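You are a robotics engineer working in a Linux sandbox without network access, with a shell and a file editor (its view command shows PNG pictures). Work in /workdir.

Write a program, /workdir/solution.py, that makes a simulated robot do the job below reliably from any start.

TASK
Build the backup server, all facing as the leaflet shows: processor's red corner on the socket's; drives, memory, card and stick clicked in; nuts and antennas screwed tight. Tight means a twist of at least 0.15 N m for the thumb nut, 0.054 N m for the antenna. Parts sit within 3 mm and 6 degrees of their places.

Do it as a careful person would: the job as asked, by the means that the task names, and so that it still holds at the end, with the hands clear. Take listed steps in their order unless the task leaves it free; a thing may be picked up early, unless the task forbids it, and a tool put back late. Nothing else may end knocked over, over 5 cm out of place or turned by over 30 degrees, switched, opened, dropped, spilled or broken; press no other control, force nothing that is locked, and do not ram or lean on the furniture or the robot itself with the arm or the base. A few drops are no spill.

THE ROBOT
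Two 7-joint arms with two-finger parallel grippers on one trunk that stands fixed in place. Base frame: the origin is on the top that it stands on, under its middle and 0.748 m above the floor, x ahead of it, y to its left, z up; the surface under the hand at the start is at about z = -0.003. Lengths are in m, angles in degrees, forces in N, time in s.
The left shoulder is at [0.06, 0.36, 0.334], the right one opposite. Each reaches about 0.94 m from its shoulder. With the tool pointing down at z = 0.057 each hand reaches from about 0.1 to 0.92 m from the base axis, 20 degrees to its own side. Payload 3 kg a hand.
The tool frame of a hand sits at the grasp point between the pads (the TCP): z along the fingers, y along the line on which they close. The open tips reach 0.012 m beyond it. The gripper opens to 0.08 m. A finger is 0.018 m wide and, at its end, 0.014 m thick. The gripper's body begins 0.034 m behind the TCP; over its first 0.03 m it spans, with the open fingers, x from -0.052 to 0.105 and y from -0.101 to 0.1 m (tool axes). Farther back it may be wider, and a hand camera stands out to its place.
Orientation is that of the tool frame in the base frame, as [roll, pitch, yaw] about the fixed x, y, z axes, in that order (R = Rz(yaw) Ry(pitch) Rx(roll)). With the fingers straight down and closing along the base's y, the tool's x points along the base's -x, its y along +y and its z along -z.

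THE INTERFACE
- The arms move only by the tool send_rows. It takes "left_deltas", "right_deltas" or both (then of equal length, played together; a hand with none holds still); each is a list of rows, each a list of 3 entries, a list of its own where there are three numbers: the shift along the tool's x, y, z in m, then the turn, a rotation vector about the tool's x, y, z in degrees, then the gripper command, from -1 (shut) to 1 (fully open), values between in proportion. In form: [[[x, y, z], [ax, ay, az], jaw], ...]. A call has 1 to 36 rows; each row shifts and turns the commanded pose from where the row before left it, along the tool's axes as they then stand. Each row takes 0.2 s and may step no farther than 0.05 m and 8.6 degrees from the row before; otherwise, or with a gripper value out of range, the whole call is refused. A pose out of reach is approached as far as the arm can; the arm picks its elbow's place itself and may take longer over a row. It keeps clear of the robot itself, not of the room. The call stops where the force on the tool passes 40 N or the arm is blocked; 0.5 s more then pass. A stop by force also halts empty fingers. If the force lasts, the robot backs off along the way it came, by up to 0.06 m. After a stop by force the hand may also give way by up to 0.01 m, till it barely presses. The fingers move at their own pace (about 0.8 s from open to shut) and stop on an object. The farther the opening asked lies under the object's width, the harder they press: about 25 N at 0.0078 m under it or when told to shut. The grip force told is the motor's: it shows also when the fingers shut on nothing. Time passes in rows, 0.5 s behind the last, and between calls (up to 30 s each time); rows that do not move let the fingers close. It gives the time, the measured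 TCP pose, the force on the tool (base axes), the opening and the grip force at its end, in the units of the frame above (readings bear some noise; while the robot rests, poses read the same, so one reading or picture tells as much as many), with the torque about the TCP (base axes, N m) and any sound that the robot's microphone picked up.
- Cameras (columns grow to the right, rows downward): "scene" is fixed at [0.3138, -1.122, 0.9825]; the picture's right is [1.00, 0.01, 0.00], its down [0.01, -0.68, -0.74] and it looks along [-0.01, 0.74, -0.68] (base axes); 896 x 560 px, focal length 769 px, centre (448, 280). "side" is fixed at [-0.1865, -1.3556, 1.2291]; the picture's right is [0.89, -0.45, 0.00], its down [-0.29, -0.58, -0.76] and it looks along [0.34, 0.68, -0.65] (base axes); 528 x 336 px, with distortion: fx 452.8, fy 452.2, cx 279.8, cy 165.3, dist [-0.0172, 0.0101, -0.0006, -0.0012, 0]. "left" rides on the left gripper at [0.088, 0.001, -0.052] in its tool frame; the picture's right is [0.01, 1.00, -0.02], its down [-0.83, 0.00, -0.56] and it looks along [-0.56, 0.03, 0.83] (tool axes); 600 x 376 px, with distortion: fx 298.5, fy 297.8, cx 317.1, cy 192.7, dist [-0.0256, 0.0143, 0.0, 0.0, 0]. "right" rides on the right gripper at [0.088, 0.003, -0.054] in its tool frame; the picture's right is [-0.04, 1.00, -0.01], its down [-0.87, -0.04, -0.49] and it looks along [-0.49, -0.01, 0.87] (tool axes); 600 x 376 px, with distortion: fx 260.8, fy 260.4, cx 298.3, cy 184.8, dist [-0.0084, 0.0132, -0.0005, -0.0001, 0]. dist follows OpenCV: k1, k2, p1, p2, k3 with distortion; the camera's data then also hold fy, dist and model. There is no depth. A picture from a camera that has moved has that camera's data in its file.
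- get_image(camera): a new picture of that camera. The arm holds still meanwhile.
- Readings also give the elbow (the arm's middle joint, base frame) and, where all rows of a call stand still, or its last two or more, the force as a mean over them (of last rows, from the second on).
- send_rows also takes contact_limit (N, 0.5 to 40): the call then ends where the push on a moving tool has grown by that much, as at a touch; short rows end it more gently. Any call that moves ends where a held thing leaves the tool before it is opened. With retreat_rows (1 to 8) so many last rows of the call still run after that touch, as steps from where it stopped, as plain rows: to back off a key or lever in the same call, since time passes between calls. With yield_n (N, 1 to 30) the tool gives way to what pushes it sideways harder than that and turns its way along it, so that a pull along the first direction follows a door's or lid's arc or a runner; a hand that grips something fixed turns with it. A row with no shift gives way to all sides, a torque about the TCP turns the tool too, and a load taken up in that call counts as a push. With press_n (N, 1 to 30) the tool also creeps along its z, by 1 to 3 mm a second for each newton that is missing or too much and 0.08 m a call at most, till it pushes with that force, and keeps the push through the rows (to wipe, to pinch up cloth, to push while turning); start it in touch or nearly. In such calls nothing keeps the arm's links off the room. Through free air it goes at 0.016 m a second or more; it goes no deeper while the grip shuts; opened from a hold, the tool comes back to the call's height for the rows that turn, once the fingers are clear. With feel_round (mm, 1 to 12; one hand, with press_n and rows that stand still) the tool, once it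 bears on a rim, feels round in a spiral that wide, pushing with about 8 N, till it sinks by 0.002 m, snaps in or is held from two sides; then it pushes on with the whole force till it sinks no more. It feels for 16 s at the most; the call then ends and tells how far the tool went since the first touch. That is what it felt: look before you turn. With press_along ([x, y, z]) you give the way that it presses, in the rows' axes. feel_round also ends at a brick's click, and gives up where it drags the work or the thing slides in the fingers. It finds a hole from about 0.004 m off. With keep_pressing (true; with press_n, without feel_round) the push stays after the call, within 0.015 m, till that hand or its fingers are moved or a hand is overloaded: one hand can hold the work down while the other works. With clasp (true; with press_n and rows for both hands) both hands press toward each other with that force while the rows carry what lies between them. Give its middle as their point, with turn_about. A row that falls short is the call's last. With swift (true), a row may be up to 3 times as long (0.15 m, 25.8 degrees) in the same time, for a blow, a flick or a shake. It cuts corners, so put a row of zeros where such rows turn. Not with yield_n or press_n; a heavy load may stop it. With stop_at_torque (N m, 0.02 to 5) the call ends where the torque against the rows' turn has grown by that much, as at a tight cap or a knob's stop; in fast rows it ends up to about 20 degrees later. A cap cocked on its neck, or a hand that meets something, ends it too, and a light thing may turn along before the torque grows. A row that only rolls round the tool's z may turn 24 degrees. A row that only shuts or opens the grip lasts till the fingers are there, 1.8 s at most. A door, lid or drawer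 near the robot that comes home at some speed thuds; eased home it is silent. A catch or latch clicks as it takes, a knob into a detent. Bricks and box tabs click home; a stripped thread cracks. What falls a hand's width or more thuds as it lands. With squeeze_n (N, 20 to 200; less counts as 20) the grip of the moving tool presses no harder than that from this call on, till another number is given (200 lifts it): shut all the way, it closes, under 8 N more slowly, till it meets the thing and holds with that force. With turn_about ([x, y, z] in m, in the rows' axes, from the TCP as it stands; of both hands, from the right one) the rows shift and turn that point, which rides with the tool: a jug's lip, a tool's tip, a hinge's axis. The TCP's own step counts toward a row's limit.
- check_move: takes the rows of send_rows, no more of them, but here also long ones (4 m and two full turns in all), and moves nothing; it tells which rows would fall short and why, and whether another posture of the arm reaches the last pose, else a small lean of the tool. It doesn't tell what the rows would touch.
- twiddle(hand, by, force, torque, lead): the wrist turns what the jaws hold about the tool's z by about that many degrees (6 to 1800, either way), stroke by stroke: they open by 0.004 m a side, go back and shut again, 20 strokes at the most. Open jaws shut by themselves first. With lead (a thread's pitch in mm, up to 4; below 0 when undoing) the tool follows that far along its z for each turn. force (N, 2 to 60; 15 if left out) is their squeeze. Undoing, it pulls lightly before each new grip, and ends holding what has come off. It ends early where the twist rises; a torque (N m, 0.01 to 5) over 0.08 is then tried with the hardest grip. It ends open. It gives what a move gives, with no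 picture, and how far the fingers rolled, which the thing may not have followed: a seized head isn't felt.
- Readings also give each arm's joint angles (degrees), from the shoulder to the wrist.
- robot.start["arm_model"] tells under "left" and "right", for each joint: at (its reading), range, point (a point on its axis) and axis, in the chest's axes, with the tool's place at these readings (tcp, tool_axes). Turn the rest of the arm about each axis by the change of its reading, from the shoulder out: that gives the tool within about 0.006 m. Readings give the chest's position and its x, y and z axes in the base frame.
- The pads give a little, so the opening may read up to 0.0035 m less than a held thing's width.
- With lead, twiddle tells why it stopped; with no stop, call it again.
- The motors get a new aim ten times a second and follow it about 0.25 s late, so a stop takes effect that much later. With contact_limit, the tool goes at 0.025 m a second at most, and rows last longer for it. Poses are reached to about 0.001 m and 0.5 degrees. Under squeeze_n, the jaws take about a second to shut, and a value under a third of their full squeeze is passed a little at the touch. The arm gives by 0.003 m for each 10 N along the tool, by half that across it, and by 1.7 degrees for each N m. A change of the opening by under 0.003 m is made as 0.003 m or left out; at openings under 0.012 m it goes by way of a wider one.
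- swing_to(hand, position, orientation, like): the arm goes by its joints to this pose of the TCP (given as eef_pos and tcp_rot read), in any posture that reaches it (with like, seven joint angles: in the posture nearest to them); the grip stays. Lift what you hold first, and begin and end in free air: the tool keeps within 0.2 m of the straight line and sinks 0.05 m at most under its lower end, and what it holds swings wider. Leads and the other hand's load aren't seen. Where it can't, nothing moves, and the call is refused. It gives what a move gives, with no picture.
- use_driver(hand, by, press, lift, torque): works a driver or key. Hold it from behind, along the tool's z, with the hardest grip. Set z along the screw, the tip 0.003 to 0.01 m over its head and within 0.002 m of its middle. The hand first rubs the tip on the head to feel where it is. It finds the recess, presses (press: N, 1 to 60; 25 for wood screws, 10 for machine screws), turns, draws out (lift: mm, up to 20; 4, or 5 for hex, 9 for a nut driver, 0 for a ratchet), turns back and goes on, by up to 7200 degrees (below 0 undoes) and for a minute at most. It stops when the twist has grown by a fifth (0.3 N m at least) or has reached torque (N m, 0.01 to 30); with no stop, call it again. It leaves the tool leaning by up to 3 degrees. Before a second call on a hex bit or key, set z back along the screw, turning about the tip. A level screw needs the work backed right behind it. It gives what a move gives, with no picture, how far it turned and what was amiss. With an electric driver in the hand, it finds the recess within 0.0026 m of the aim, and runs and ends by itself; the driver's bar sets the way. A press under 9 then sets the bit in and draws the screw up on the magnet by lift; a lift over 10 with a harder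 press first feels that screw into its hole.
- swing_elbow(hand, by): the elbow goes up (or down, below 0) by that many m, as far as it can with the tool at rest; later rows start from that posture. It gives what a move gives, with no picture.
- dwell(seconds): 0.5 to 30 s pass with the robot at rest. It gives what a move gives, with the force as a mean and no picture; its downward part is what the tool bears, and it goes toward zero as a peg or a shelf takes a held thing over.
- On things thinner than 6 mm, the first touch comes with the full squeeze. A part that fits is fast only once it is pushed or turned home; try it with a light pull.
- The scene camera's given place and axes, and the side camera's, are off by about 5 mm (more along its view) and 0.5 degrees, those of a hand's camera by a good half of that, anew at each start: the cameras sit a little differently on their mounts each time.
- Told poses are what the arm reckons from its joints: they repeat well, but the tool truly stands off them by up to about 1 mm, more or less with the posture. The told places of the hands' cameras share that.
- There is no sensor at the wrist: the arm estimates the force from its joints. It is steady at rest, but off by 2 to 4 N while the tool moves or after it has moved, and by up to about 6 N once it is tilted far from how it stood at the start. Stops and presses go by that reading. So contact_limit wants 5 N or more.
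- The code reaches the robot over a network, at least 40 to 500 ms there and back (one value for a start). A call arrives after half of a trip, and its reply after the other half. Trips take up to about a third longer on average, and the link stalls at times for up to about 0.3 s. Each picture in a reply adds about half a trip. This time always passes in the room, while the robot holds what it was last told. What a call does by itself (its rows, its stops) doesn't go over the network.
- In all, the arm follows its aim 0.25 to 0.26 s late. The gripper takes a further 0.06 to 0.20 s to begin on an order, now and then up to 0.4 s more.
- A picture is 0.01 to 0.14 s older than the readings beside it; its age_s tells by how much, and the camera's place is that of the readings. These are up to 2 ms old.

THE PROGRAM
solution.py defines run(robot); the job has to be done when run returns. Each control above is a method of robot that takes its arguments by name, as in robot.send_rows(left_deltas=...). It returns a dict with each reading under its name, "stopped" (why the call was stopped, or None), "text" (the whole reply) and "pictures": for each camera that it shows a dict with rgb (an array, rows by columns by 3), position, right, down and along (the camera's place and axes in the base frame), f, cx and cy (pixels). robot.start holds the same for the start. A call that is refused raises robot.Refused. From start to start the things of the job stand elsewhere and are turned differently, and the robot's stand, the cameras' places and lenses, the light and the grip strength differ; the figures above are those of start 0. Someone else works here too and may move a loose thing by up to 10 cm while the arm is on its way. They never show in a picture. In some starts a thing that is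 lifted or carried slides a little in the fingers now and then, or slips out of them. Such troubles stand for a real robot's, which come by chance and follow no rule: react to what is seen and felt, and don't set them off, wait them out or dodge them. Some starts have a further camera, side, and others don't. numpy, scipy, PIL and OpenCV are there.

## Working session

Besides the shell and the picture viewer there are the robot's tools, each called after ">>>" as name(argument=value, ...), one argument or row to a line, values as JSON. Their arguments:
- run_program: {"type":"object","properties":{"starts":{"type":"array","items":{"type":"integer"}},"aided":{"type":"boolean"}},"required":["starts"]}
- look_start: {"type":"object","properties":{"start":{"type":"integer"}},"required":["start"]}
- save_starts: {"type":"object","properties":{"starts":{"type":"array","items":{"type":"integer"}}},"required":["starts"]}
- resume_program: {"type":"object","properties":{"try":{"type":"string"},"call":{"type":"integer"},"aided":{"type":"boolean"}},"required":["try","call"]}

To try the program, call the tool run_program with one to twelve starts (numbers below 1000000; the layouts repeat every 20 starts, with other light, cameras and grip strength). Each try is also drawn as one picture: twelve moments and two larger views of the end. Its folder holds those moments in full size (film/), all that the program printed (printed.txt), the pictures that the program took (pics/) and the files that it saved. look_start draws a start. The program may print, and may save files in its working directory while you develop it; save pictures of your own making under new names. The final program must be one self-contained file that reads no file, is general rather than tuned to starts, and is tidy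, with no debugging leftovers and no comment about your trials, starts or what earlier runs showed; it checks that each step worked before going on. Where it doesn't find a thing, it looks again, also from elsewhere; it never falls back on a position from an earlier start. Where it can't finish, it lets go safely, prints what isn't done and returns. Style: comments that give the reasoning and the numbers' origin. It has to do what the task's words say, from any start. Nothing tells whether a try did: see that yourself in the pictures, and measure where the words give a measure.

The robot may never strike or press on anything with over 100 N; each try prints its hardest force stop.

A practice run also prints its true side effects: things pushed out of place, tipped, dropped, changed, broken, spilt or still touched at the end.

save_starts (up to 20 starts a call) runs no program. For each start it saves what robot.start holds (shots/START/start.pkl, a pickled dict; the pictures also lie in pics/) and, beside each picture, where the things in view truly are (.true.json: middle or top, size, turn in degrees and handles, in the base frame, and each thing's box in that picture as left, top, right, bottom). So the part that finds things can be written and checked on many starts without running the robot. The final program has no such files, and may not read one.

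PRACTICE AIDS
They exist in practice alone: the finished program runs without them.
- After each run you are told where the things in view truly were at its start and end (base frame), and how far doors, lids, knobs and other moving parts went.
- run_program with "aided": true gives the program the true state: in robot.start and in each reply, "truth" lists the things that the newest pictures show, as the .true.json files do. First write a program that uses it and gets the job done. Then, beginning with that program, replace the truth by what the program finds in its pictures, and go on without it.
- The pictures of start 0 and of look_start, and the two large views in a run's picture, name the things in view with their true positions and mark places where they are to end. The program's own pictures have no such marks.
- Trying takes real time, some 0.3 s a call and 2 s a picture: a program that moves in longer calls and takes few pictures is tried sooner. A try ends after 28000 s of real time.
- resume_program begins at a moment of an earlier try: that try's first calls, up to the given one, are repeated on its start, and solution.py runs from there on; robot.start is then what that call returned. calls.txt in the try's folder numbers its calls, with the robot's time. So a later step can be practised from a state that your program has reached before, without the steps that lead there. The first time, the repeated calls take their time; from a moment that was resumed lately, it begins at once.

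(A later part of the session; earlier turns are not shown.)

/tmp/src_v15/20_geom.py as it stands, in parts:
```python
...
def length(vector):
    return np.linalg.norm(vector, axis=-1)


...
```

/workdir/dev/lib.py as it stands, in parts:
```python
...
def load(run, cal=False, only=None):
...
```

```bash
cd /workdir && cat > dev/twids.py <<'E'
exec(open('/workdir/dev/lib.py').read())
import re
out = []
for run in sorted(glob.glob('/workdir/runs/0[2-5]*/rec.pk')):
    run = os.path.dirname(run); f = open(run + '/rec.pk', 'rb'); R = []
    if run[14:] < '026': continue
    while True:
        try: r = pickle.load(f)
        except Exception: break
        if isinstance(r[2], dict) and 'left_eef_pos' in r[2]: R.append(r)
    for n, (name, kw, r) in enumerate(R):
        h = kw.get('hand') or ('left' if 'left_deltas' in kw else 'right')
        rows = kw.get(h + '_deltas') or [[[0] * 3, [0] * 3, 1]]
        roll = name == 'send_rows' and rows[0][2] == -1 and rows[0][1][2] > 9 and abs(rows[0][1][0]) + abs(rows[0][1][1]) < .01 and length(rows[0][0]) < .0005
        if name == 'twiddle' or roll:
            p = R[n - 1][2]; d = (np.array(r[h + '_eef_pos']) - p[h + '_eef_pos']) * 1e3
            out.append(dict(run=run[14:], n=n, name=name, d=d, stop=r['stopped'] or '', j=np.array(p[h + '_joint angles']), F=np.array(r[h + '_force']), w=r[h + '_gripper_width'] * 1e3, g=r[h + '_grasp_force'], z=r[h + '_eef_pos'][2] * 1e3, torque=kw.get('torque'), T=r[h + '_ft_torque'][2], dt=r['time'] - p['time'], pos=np.round(np.array(r[h + '_eef_pos']) * 1e3)))
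pickle.dump(out, open('/tmp/twids.pk', 'wb'))
E
python3 dev/twids.py; python3 - <<'E'
import pickle, numpy as np, re
np.set_printoptions(precision=1, suppress=True, linewidth=200)
out = pickle.load(open('/tmp/twids.pk', 'rb'))
for name in ('twiddle', 'send_rows'):
  for nut in (True, False):
    O = [o for o in out if o['name'] == name and (o['z'] < 100) == nut and o['run'] > '032']
    print(name, 'nut' if nut else 'antenna', end=': ')
    for a, b in ((0, 135), (135, 145), (145, 152), (152, 158), (158, 180)):
        S = [o for o in O if a <= o['j'][3] < b]
        print('%d-%d n%d jump%d neg%d stop%d |' % (a, b, len(S), sum(np.hypot(*o['d'][:2]) > 2 or abs(o['d'][2] + .3) > 1.5 for o in S), sum(o['F'][2] < -7 for o in S), sum('limit' in o['stop'] for o in S)), end=' ')
    print()
for o in out:
    if o['run'] > '032' and ('limit' in o['stop'] or np.hypot(*o['d'][:2]) > 2 or abs(o['d'][2] + .3) > 1.5): print(o['run'], o['name'], o['pos'], o['d'], o['j'].round(), 'w%.0f g%.0f dt%.1f' % (o['w'], o['g'], o['dt']), o['F'], o['stop'][20:50])
E
```

```text
twiddle nut: 0-135 n170 jump3 neg0 stop0 | 135-145 n246 jump5 neg0 stop0 | 145-152 n227 jump19 neg0 stop1 | 152-158 n171 jump14 neg0 stop2 | 158-180 n12 jump4 neg0 stop0 | 
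twiddle antenna: 0-135 n157 jump0 neg0 stop0 | 135-145 n125 jump0 neg0 stop0 | 145-152 n219 jump6 neg0 stop0 | 152-158 n120 jump5 neg0 stop1 | 158-180 n89 jump1 neg0 stop0 | 
send_rows nut: 0-135 n347 jump10 neg0 stop0 | 135-145 n454 jump9 neg0 stop0 | 145-152 n298 jump10 neg0 stop0 | 152-158 n445 jump7 neg0 stop0 | 158-180 n223 jump14 neg0 stop1 | 
send_rows antenna: 0-135 n158 jump1 neg0 stop0 | 135-145 n91 jump1 neg0 stop0 | 145-152 n120 jump1 neg0 stop0 | 152-158 n85 jump0 neg0 stop0 | 158-180 n83 jump1 neg0 stop0 | 
033_start83 send_rows [238. -80.  74.] [-2.6  0.7 -0.1] [111.  24. -38. 140.  35.  26.  20.] w19 g43 dt2.3 [-6.5  7.1  1.8] 
033_start95 send_rows [351.  44.  78.] [-2.1  0.2 -0.1] [ 19.  14.  25. 149. -18.  20.  58.] w19 g28 dt2.2 [-9.9  5.7  3.5] 
033_start95 send_rows [351.  45.  78.] [-2.5  0.2 -0.4] [ 18.  14.  25. 149. -18.  19.  58.] w19 g29 dt2.2 [-9.2  6.9  1.3] 
033_start95 send_rows [351.  44.  77.] [-2.7 -0.1 -0.3] [ 19.  14.  25. 149. -18.  19.  58.] w19 g29 dt2.2 [-8.9  7.2  3. ] 
039_start161 twiddle [ 441. -188.   91.] [1.7 1.1 0.4] [49. 39.  7. 99. -6. 42. 49.] w11 g0 dt9.1 [-0.6 -1.5 -0.2] 
039_start161 twiddle [ 441. -188.   91.] [1.9 0.9 0. ] [ 49.  39.   7. 100.  -7.  42.  50.] w11 g0 dt8.5 [-1.1  0.4  0.1] 
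039_start163 twiddle [178. -49.  80.] [-0.8  1.2  1.6] [ 15.  21.  51. 148. -42.  24. -60.] w30 g0 dt7.7 [ 1.2  0.4 -0.6] 
039_start163 twiddle [178. -49.  80.] [-1.   1.8  0.3] [ 15.  21.  51. 148. -42.  24. -60.] w30 g0 dt7.8 [ 1.   0.2 -0.5] 
039_start166 send_rows [158.  61. 123.] [-2.  -0.8 -0.1] [   1.   17.   70.  149.  -33.   30. -112.] w8 g43 dt2.2 [-1.9 -3.6  0.7] 
039_start168 twiddle [ 431. -114.   85.] [ 2.  -0.4 -0.5] [  -6.   16.   36.  147.  -26.   22. -116.] w35 g0 dt7.7 [ 0.  -0.7 -0.8] 
039_start168 send_rows [ 264. -218.  124.] [-1.8  0.9 -0.5] [ 46.  30.  26. 113. -20.  41.  58.] w9 g41 dt2.1 [-0.5  3.2  4.4] 
039_start169 send_rows [219.  11.  84.] [-2.   1.  -0.2] [ 29.   8.  33. 158. -15.  16.  56.] w21 g28 dt2.2 [-6.1  3.1  1.7] 
039_start169 send_rows [219.  11.  83.] [-2.6  1.1 -0.1] [ 30.   8.  32. 158. -15.  17.  56.] w21 g28 dt2.1 [-9.3  8.2  2. ] 
039_start169 send_rows [219.  11.  82.] [-2.5  1.1 -0.4] [ 30.   8.  31. 158. -15.  16.  56.] w21 g28 dt2.2 [-7.4  4.2  1.9] 
039_start169 send_rows [219.  11.  82.] [-2.4  0.4 -0.1] [ 31.   8.  31. 158. -15.  16.  56.] w20 g28 dt2.4 [-0.2  1.  -0.6] ft hand): the force on the too
039_start169 twiddle [148.  -5.  97.] [1.1 0.3 1.5] [ -2.  12.  71. 159. -33.  20.  68.] w35 g0 dt7.2 [-1.1  0.8 -0.5] 
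039_start169 twiddle [148.  -7.  97.] [ 0.7 -1.9  0.8] [-12.  25.  78. 156. -56.  30.  84.] w34 g0 dt7.9 [-0.2  1.8 -1.6] 
039_start169 twiddle [148.  -6. 101.] [ 0.2 -1.3  1.3] [-14.  26.  79. 156. -56.  31.  84.] w32 g0 dt7.5 [-1.  -0.1 -0.3] 
039_start169 twiddle [148.  -5. 103.] [ 1.  -0.4  1.6] [ -8.  12.  77. 159. -33.  22.  68.] w32 g0 dt7.7 [-0.2  0.1 -0.6] 
039_start169 twiddle [148.  -5.  93.] [1.  0.5 1.4] [ -1.  14.  69. 158. -37.  21.  72.] w35 g0 dt7.7 [-0.6  0.9 -0.4] 
039_start169 twiddle [148.  -6.  96.] [ 0.4 -0.3  1.3] [-11.  26.  76. 156. -56.  30.  84.] w35 g0 dt7.8 [-1.3 -0.7  0. ] 
039_start169 twiddle [149.  -5.  96.] [ 2.  -0.1  0.7] [ -2.  12.  71. 159. -34.  21.  69.] w34 g0 dt7.7 [0.3 0.5 0.6] 
039_start169 twiddle [148.  -4.  98.] [0.3 0.6 1.8] [ -3.  11.  72. 159. -33.  20.  68.] w33 g0 dt7.4 [-0.3  0.6 -0.7] 
039_start169 twiddle [147.  -6. 106.] [-0.4 -0.8  4.6] [-15.  27.  80. 156. -57.  32.  85.] w0 g21 dt2.4 [-0.2 -1.4 -1.2] nd hold nothing
039_start171 twiddle [163. -78.  78.] [-1.2  0.2  1.3] [ 22.  24.  48. 144. -43.  26. -60.] w29 g0 dt7.3 [-2.   0.4  0.6] 
039_start172 send_rows [290.  49.  87.] [-2.1  0.3 -0.3] [ 25.   6.  26. 158. -10.  17.  52.] w20 g30 dt2.2 [-5.  5.  2.] 
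039_start172 send_rows [220.  25.  92.] [-0.1 -1.1  1.3] [ 35.   3.  28. 161.  -6.  16.  49.] w21 g30 dt2.2 [-0.3  0.1  3.5] 
039_start172 twiddle [220.  27.  96.] [ 0.1 -0.1  1.4] [   2.   18.   59.  151.  -38.   25. -108.] w33 g0 dt7.8 [-0.4  2.1 -1.4] 
039_start172 twiddle [220.  27.  99.] [ 0.3 -0.2  1.3] [   4.   15.   58.  151.  -33.   25. -111.] w35 g0 dt8.2 [ 0.8  0.6 -1.1] 
039_start172 twiddle [220.  27. 100.] [ 0.2 -0.1  1.2] [   5.   15.   57.  151.  -32.   24. -112.] w34 g0 dt7.6 [ 0.2  1.5 -1.4] 
039_start172 twiddle [220.  27. 103.] [-0.5 -0.8  1.2] [   6.   13.   56.  152.  -27.   23. -116.] w34 g0 dt8.0 [0.9 2.2 0.2] 
039_start172 twiddle [220.  26. 107.] [-0.3 -1.3  1.5] [  10.   11.   54.  152.  -21.   23. -120.] w32 g0 dt7.5 [-0.6  1.9  0. ] 
039_start172 twiddle [220.  27.  95.] [-0.4  0.   1.4] [  -5.   23.   64.  150.  -48.   28. -101.] w33 g0 dt7.8 [ 0.6  3.1 -1.2] 
039_start172 twiddle [220.  27.  97.] [-0.3 -0.3  1.5] [  -2.   20.   62.  150.  -42.   26. -105.] w35 g0 dt7.5 [ 1.8  1.3 -1.6] 
039_start172 twiddle [218.  27.  98.] [-0.8 -0.4  1.4] [  -1.   18.   62.  150.  -40.   26. -107.] w35 g0 dt8.0 [-1.   2.3 -0.8] 
039_start172 twiddle [219.  27. 102.] [-0.6 -0.3  1.2] [   3.   15.   58.  151.  -33.   24. -112.] w35 g0 dt7.8 [-0.6  2.1 -1.6] 
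039_start172 twiddle [219.  27. 106.] [-1.2  0.6  1.5] [   6.   12.   56.  152.  -26.   24. -117.] w34 g0 dt7.8 [-0.8  1.5 -0.4] 
039_start172 twiddle [219.  27.  98.] [-0.6  0.6  1.5] [  -0.   18.   61.  150.  -39.   26. -108.] w35 g0 dt8.1 [ 0.6  2.3 -0.2] 
039_start172 twiddle [219.  27. 100.] [0.1 0.4 1.3] [   2.   16.   59.  151.  -34.   25. -110.] w35 g0 dt8.0 [0.7 2.5 0.3] 
039_start176 send_rows [216. -61.  77.] [-1.9  1.  -0.3] [-40. -36. 117. 141.  61.  38.   3.] w20 g40 dt2.6 [-4.   1.3  1.8] 
039_start177 send_rows [ 303. -173.   79.] [-1.9  0.8 -0.7] [ 46.  31.  19. 118. -17.  34.  56.] w19 g32 dt2.3 [-5.8 -1.5 -0.7] 
039_start177 send_rows [ 236. -183.   84.] [-2.2  1.4 -0.6] [ 45.  30.  26. 122. -24.  33.  61.] w19 g32 dt2.3 [-4.3  0.9 -1. ] 
039_start177 send_rows [ 235. -182.   82.] [-2.   1.2 -0.5] [ 45.  30.  26. 121. -24.  33.  61.] w19 g31 dt2.3 [-4.2  1.5 -0.8] 
039_start177 send_rows [ 235. -182.   80.] [-1.9  1.2 -0.5] [ 45.  31.  26. 121. -25.  34.  62.] w19 g32 dt2.3 [-3.9  0.9  1.6] 
039_start177 send_rows [ 234. -182.   80.] [-2.9  1.  -0.5] [ 45.  30.  26. 122. -24.  33.  62.] w19 g32 dt2.3 [-3.8  1.7 -1.9] 
040_start185 twiddle [291. -77. 103.] [-4.6 -7.3 -1.8] [-42.  25.  82. 157. -53.  31. -98.] w9 g0 dt7.5 [-1.1  1.4 -1.2] l passed its limit at 42 N (th
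040_start189 send_rows [218.  12.  83.] [-2.4  0.9 -0.1] [ 33.   7.  30. 158. -13.  15.  54.] w20 g39 dt2.2 [-5.1 10.   5.1] 
040_start190 send_rows [163. -42.  88.] [-2.   0.9 -0.2] [ 49.  10.  24. 152. -12.  19.  54.] w20 g44 dt2.3 [-4.1  6.8 -2. ] 
040_start190 send_rows [163. -42.  88.] [-2.1  1.1 -0.3] [ 49.  10.  24. 153. -12.  19.  54.] w20 g44 dt2.3 [-5.4  7.7  2. ] 
040_start192 send_rows [288.  50.  88.] [-2.1  0.1 -0.5] [ 26.   6.  26. 158. -10.  16.  52.] w20 g25 dt2.2 [-5.1  2.1  5.6] 
040_start196 twiddle [150. -48.  74.] [0.1 0.9 0.2] [ 13.  24.  55. 148. -51.  26. -54.] w19 g30 dt1.0 [-0.1  0.5 -3.6] l passed its limit at 123 N (t
040_start199 send_rows [235. -18.  87.] [-2.2 -0.8 -0.1] [ -68.   -8.  135.  158.   21.   17. -150.] w19 g36 dt2.4 [-4.7 -0.1 -0.2] 
040_start199 twiddle [235. -20.  84.] [-1.1 -2.1  0.5] [ -48.  -16.  120.  156.   40.   21. -164.] w31 g0 dt8.0 [ 0.7  0.6 -0.4] 
040_start199 twiddle [236. -20.  83.] [-1.  -1.8 -0.3] [ -49.  -16.  120.  156.   40.   20. -164.] w32 g0 dt8.0 [ 1.2 -0.1  0.4] 
041_start203 twiddle [178. -47.  76.] [0.7 2.2 0.5] [ 13.  23.  53. 148. -46.  25. -58.] w31 g0 dt7.8 [-0.1 -0.8 -1.3] 
041_start203 twiddle [178. -47.  76.] [0.7 2.  0.7] [ 16.  21.  50. 148. -42.  24. -60.] w31 g0 dt7.5 [ 0.3 -1.3 -1.8] 
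041_start203 twiddle [178. -47.  76.] [-0.3  2.3  0.4] [ 16.  21.  50. 148. -42.  23. -60.] w31 g0 dt7.5 [ 0.8 -0.9 -2.5] 
041_start203 twiddle [178. -47.  76.] [0.  2.4 0.2] [ 16.  21.  50. 148. -42.  24. -61.] w31 g0 dt7.8 [ 0.8 -0.9 -1.2] 
041_start203 twiddle [178. -47.  77.] [-0.1  2.9  0.5] [ 17.  21.  50. 148. -42.  24. -60.] w31 g0 dt7.9 [-1.  -1.6 -2.8] 
041_start203 twiddle [178. -46.  77.] [-0.1  2.6 -0.3] [ 16.  21.  50. 148. -41.  24. -61.] w31 g0 dt9.0 [-0.2 -1.6 -1.4] 
041_start203 twiddle [178. -47.  76.] [-0.4  3.1 -0.7] [ 16.  21.  50. 148. -41.  24. -60.] w31 g0 dt16.5 [ 0.  -1.9 -2.2] st rose to the torque asked fo
041_start216 send_rows [149. -48.  76.] [-1.3 -1.7 -0.2] [ 41.  13.  32. 152. -22.  18. -74.] w19 g30 dt1.5 [-4.2 -0.5  0.9] 
041_start216 send_rows [148. -47.  74.] [-1.7 -1.7 -0.1] [ 41.  14.  32. 152. -23.  18. -73.] w19 g30 dt1.5 [-2.9  0.   0.3] 
041_start216 send_rows [148. -47.  74.] [-1.8 -1.3  0. ] [ 40.  14.  32. 152. -25.  18. -72.] w19 g30 dt1.5 [-6.4 -1.2  0.7] 
041_start216 send_rows [148. -46.  73.] [-1.7 -1.4  0.1] [ 40.  14.  32. 152. -25.  18. -72.] w19 g30 dt1.5 [-5.8 -1.4  0.4] 
041_start216 send_rows [148. -47.  73.] [-1.8 -2.1  0.1] [ 40.  14.  32. 152. -24.  18. -73.] w19 g30 dt1.6 [-5.6 -2.3  0. ] 
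041_start216 send_rows [148. -47.  73.] [-1.7 -1.8  0.2] [ 40.  14.  32. 152. -25.  17. -72.] w19 g30 dt1.4 [-7.4 -0.5  0.2] 
041_start216 send_rows [148. -47.  72.] [-1.5 -2.   0.1] [ 40.  14.  32. 152. -26.  18. -71.] w19 g30 dt1.6 [-6.6  0.   0.1] 
041_start216 send_rows [147. -47.  71.] [-1.9 -1.8 -0.1] [ 38.  15.  34. 152. -28.  18. -70.] w19 g30 dt1.6 [-9.9 -1.4 -0.3] 
041_start216 twiddle [147. -48.  73.] [-3.  -1.5  0.3] [  6.  30.  61. 148. -59.  30. -49.] w31 g0 dt7.3 [-1.1  0.2  0. ] 
041_start218 send_rows [376. -26.  76.] [-2.   0.4 -0.1] [ 26.  22.  23. 136. -20.  25.  59.] w19 g25 dt2.3 [-6.5  6.   0.7] 
046_start242 twiddle [146.  20.  81.] [ 0.4 -1.3  1.2] [ -0.  26.  66. 153. -57.  28. -54.] w31 g0 dt5.9 [0.5 0.2 0.6] 
046_start242 twiddle [146.  20.  82.] [-1.2 -1.9  1.3] [  7.  19.  60. 154. -45.  22. -62.] w31 g0 dt5.8 [ 1.3  1.8 -0.9] 
046_start242 twiddle [146.  20.  82.] [-0.7 -2.2  0.8] [  8.  18.  60. 154. -44.  22. -63.] w32 g0 dt7.0 [ 1.2 -0.1  0.5] 
046_start242 twiddle [146.  20.  81.] [-0.6 -2.  -0.6] [ 11.  17.  58. 155. -41.  21. -65.] w32 g0 dt14.1 [0. 1. 1.] st rose to the torque asked fo
046_start245 send_rows [293. -71. 103.] [-2.2 -0.2 -0.5] [  17.    1.   33.  161.   -2.   18. -134.] w7 g44 dt2.4 [-4.3 -1.6  0.9] 
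046_start245 twiddle [292. -75. 105.] [-3.4 -5.2  1.8] [-42.  25.  81. 157. -54.  30. -97.] w14 g0 dt8.7 [ 3.4  0.4 -0.6] 
046_start245 twiddle [290. -73. 104.] [-5.  -1.7 -1. ] [-43.  27.  82. 157. -56.  33. -96.] w14 g0 dt15.4 [-0.7 -3.2 -0.5] st rose to the torque asked fo
046_start249 send_rows [146.  -5.  84.] [-2.2  1.1 -0.3] [128.   8. -46. 159.  22.  16.  29.] w21 g35 dt2.2 [-5.8 -1.2 -0.5] 
046_start249 send_rows [146.  -5.  84.] [-2.2  1.  -0.4] [127.   8. -46. 159.  20.  16.  30.] w20 g35 dt2.2 [-5.3  2.   1.5] 
046_start249 send_rows [147.  -5.  84.] [-1.8  0.9 -0.4] [124.   8. -43. 160.  19.  16.  31.] w20 g35 dt2.2 [-2.5  2.3 -0.4] 
046_start249 send_rows [146.  -5.  83.] [-1.7  1.1 -0.5] [119.   7. -39. 160.  17.  16.  33.] w20 g35 dt2.1 [-2.4  3.9  1.9] 
046_start249 twiddle [146.  -6.  83.] [-2.6  0.5  0.4] [ -6.  26.  70. 155. -60.  29.  87.] w32 g0 dt7.7 [ 0.5  1.4 -1.2] 
046_start249 twiddle [146.  -5.  83.] [-2.4  0.   0.6] [ -9.  29.  72. 155. -63.  31.  88.] w35 g0 dt7.5 [ 1.3  1.2 -1.5] 
046_start249 twiddle [145.  -6.  84.] [-3.  -0.1  0.6] [  5.  15.  62. 158. -40.  20.  74.] w34 g0 dt7.7 [ 1.1  0.5 -0.1] 
046_start249 twiddle [146.  -5.  84.] [-2.3  1.7  0.2] [ -7.  27.  71. 155. -60.  29.  87.] w34 g0 dt16.8 [ 1.   0.3 -0.4] st rose to the torque asked fo
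046_start251 twiddle [164. -76.  75.] [0.7 1.9 0.5] [ 106.   17.  -25.  146.   21.   20. -105.] w30 g0 dt7.9 [ 3.2  0.3 -1.6] 
046_start251 twiddle [163. -77.  75.] [-0.3  2.1 -1. ] [ 22.  24.  48. 143. -42.  27. -59.] w30 g0 dt14.2 [ 1.5 -1.2 -1.1] st rose to the torque asked fo
046_start251 twiddle [ 223. -108.   76.] [-2.3  0.1  0.6] [ 55.  20.  14. 138. -11.  23.  53.] w32 g0 dt19.7 [ 3.  -0.3 -1.2] 
046_start253 send_rows [399. -38.  88.] [-2.   0.  -0.3] [ 52.  21.  -2. 132.   2.  27.  43.] w20 g26 dt2.2 [-4.   1.3  1.6] 
046_start253 twiddle [399. -39.  85.] [-2.2 -0.9 -0.5] [ 43.  21.   6. 133.  -4.  26.  48.] w35 g0 dt7.9 [-1.6 -2.8  0.5] 
046_start258 send_rows [376. -25.  75.] [-2.1  0.6 -0.2] [ 19.  23.  28. 136. -26.  26.  63.] w19 g44 dt2.5 [-4.8  7.2  1.3] 
050_start283 send_rows [178. -48.  82.] [ 1.2  1.8 -0.2] [ 118.   15.  -39.  150.   27.   20. -109.] w20 g35 dt1.3 [0.1 6.7 2.4] 
050_start283 twiddle [239. -80.  74.] [-2.5 -0.2 -0.5] [ 59.  18.   7. 142.  -6.  21.  49.] w32 g0 dt9.0 [ 1.2  1.1 -0.9] 
050_start291 send_rows [ 224. -107.   78.] [-1.8  0.9 -0.3] [ 55.  20.  14. 138. -12.  24.  53.] w18 g37 dt2.5 [-2.9  4.2  3.3] 
050_start291 send_rows [ 224. -106.   76.] [-2.2  1.  -0.4] [ 53.  20.  15. 137. -13.  24.  54.] w18 g37 dt2.6 [-5.3  3.8  2.3] 
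051_start302 twiddle [144.  21.  88.] [-1.  -2.4  2.7] [  3.  21.  64. 154. -48.  25. -89.] w19 g36 dt7.9 [ 0.7 -1.9 -4.2] l passed its limit at 172 N (t
051_start306 send_rows [423.  48.  89.] [ 2.  -0.1 -0.7] [ 33.  15.   7. 142.  -4.  23.  48.] w21 g39 dt2.2 [3.4 0.2 0.1] 
051_start306 twiddle [423.  50.  87.] [2.1 1.7 0.8] [ 33.  16.   7. 142.  -5.  23.  48.] w34 g0 dt7.8 [-3.1 -1.1 -0.3] 
051_start309 send_rows [220.  11.  83.] [-1.9  1.  -0.4] [ 30.   8.  32. 158. -15.  16.  56.] w20 g34 dt2.3 [-5.7  4.5  0.6] 
051_start309 send_rows [219.  11.  83.] [-2.6  0.6 -0.3] [ 30.   8.  31. 158. -14.  16.  55.] w20 g34 dt2.4 [-5.3  5.   2.8] 
051_start309 send_rows [220.  11.  83.] [-2.   0.6 -0.4] [ 31.   8.  31. 158. -14.  16.  55.] w20 g34 dt2.2 [-3.4  5.8  4.1] 
051_start309 send_rows [219.  12.  83.] [-3.4  1.5 -0.2] [ 32.   8.  30. 158. -14.  16.  55.] w20 g34 dt2.2 [-8.5  9.   5.4] 
051_start309 twiddle [146.  -4.  83.] [-1.7  1.8 -0.6] [ -2.  20.  67. 156. -51.  24. -35.] w35 g0 dt12.9 [ 0.  -0.8  0.1] st rose to the torque asked fo
051_start312 twiddle [218.  29.  87.] [-0.1  0.8 -0.1] [-24.  29.  76. 156. -63.  32.  89.] w22 g31 dt1.0 [1.4 0.8 0.7] l passed its limit at 44 N (th
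051_start315 twiddle [260. -48. 111.] [-1.1 -1.7 -0.1] [ 43.  10.  19. 146.  -7.  25.  50.] w15 g0 dt15.3 [-0.7 -0.4  1. ] st rose to the torque asked fo
051_start317 send_rows [ 234. -183.   81.] [-1.9  0.7 -0.3] [ 53.  29.  19. 122. -17.  32.  57.] w19 g42 dt2.5 [-3.1  5.9  1.5] 
051_start317 send_rows [ 234. -183.   80.] [-2.1  0.9 -0.6] [ 56.  28.  15. 122. -14.  31.  55.] w19 g41 dt2.5 [-4.2  6.   1.9] 
051_start317 send_rows [ 234. -183.   79.] [-2.2  1.  -0.2] [ 57.  28.  15. 122. -14.  31.  55.] w19 g42 dt2.4 [-3.7  5.   0.9] 
051_start317 send_rows [ 234. -183.   78.] [-2.2  0.9 -0.3] [ 57.  28.  15. 122. -14.  31.  54.] w19 g42 dt2.4 [-5.   8.9  4.7] 
051_start317 send_rows [445. -55. 114.] [ 2.  -0.2 -0.3] [  -3.   17.   39.  139.  -22.   29. -120.] w8 g42 dt2.4 [ 3.9  0.5 -1.8] 
051_start318 send_rows [376. -25.  75.] [-2.1  0.2 -0.6] [ 19.  23.  29. 136. -25.  26.  63.] w19 g35 dt2.2 [-6.8  9.5  1.7] 
051_start318 send_rows [375. -25.  75.] [-2.4  0.1 -0.6] [ 18.  23.  29. 136. -26.  26.  63.] w19 g35 dt2.2 [-5.4  8.7  3.1] 
```

```bash
cd /workdir && ls src dev && wc -l src/* && cat dev/final.sh dev/build.sh
```

```text
dev:
at.py
base0.py
bench.py
benchv.py
build.sh
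calc.py
calls.py
calt.py
case.py
casev.py
chk.py
ck.sh
closeups.py
cm.py
crops.py
dcase.py
dr.py
drop.py
dropset.py
dropv.py
dry.py
e1.py
e10.py
e11.py
e12.py
e13.py
e14.py
e15.py
e16.py
e17.py
e2.py
e3.py
e4.py
e5.py
e6.py
e7.py
e8.py
e9.py
ed.py
endcheck.py
ent.py
exp_stuck.py
fal.py
fb2.py
final.sh
fitboard.py
fitparts.py
geo.py
held.py
heldset.py
heldt.py
heldv.py
hp.py
ik.py
jn.py
l.sh
lg.sh
lib.py
lifts.py
log.py
lr.sh
mont.py
moves.py
names.py
near.py
nuts.py
plates.py
plates_stat.py
pmap.py
pool_board.py
pops.py
probes.py
pushes.py
raw.py
rec.py
rect.py
rep_find.py
replay.py
rimtest.py
scenes.py
seated.py
seq.py
slides.py
snaps.py
srv.py
stand.py
strokes.py
surveys.py
sv.py
t.py
t2.py
t_cal.py
t_col.py
t_face.py
t_find.py
t_leaf.py
t_near.py
t_plan.py
tr.py
tr.sh
trk.py
twids.py
txt.py
vis0.py
where.py

src:
10_head.py
20_geom.py
30_models.py
40_vision.py
45_find.py
46_fallen.py
48_scene.py
50_arm.py
55_grip.py
60_job.py
    17 src/10_head.py
   212 src/20_geom.py
   153 src/30_models.py
   244 src/40_vision.py
   201 src/45_find.py
   142 src/46_fallen.py
   208 src/48_scene.py
   274 src/50_arm.py
   205 src/55_grip.py
   848 src/60_job.py
  2504 total
#!/bin/bash
cd /workdir; cat src/*.py | grep -v '#dev$' | python3 -c "
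import sys, re
sys.stdout.write(re.sub(r'\n{2,}(?=# -{20,}\n# \w)', '\n\n\n', sys.stdin.read()))" > solution.py; python3 -m py_compile solution.py; python3 dev/names.py
#!/bin/bash
cd /workdir/dev; cat ../src/*.py "$@" > ../solution.py; python3 -m py_compile ../solution.py
```

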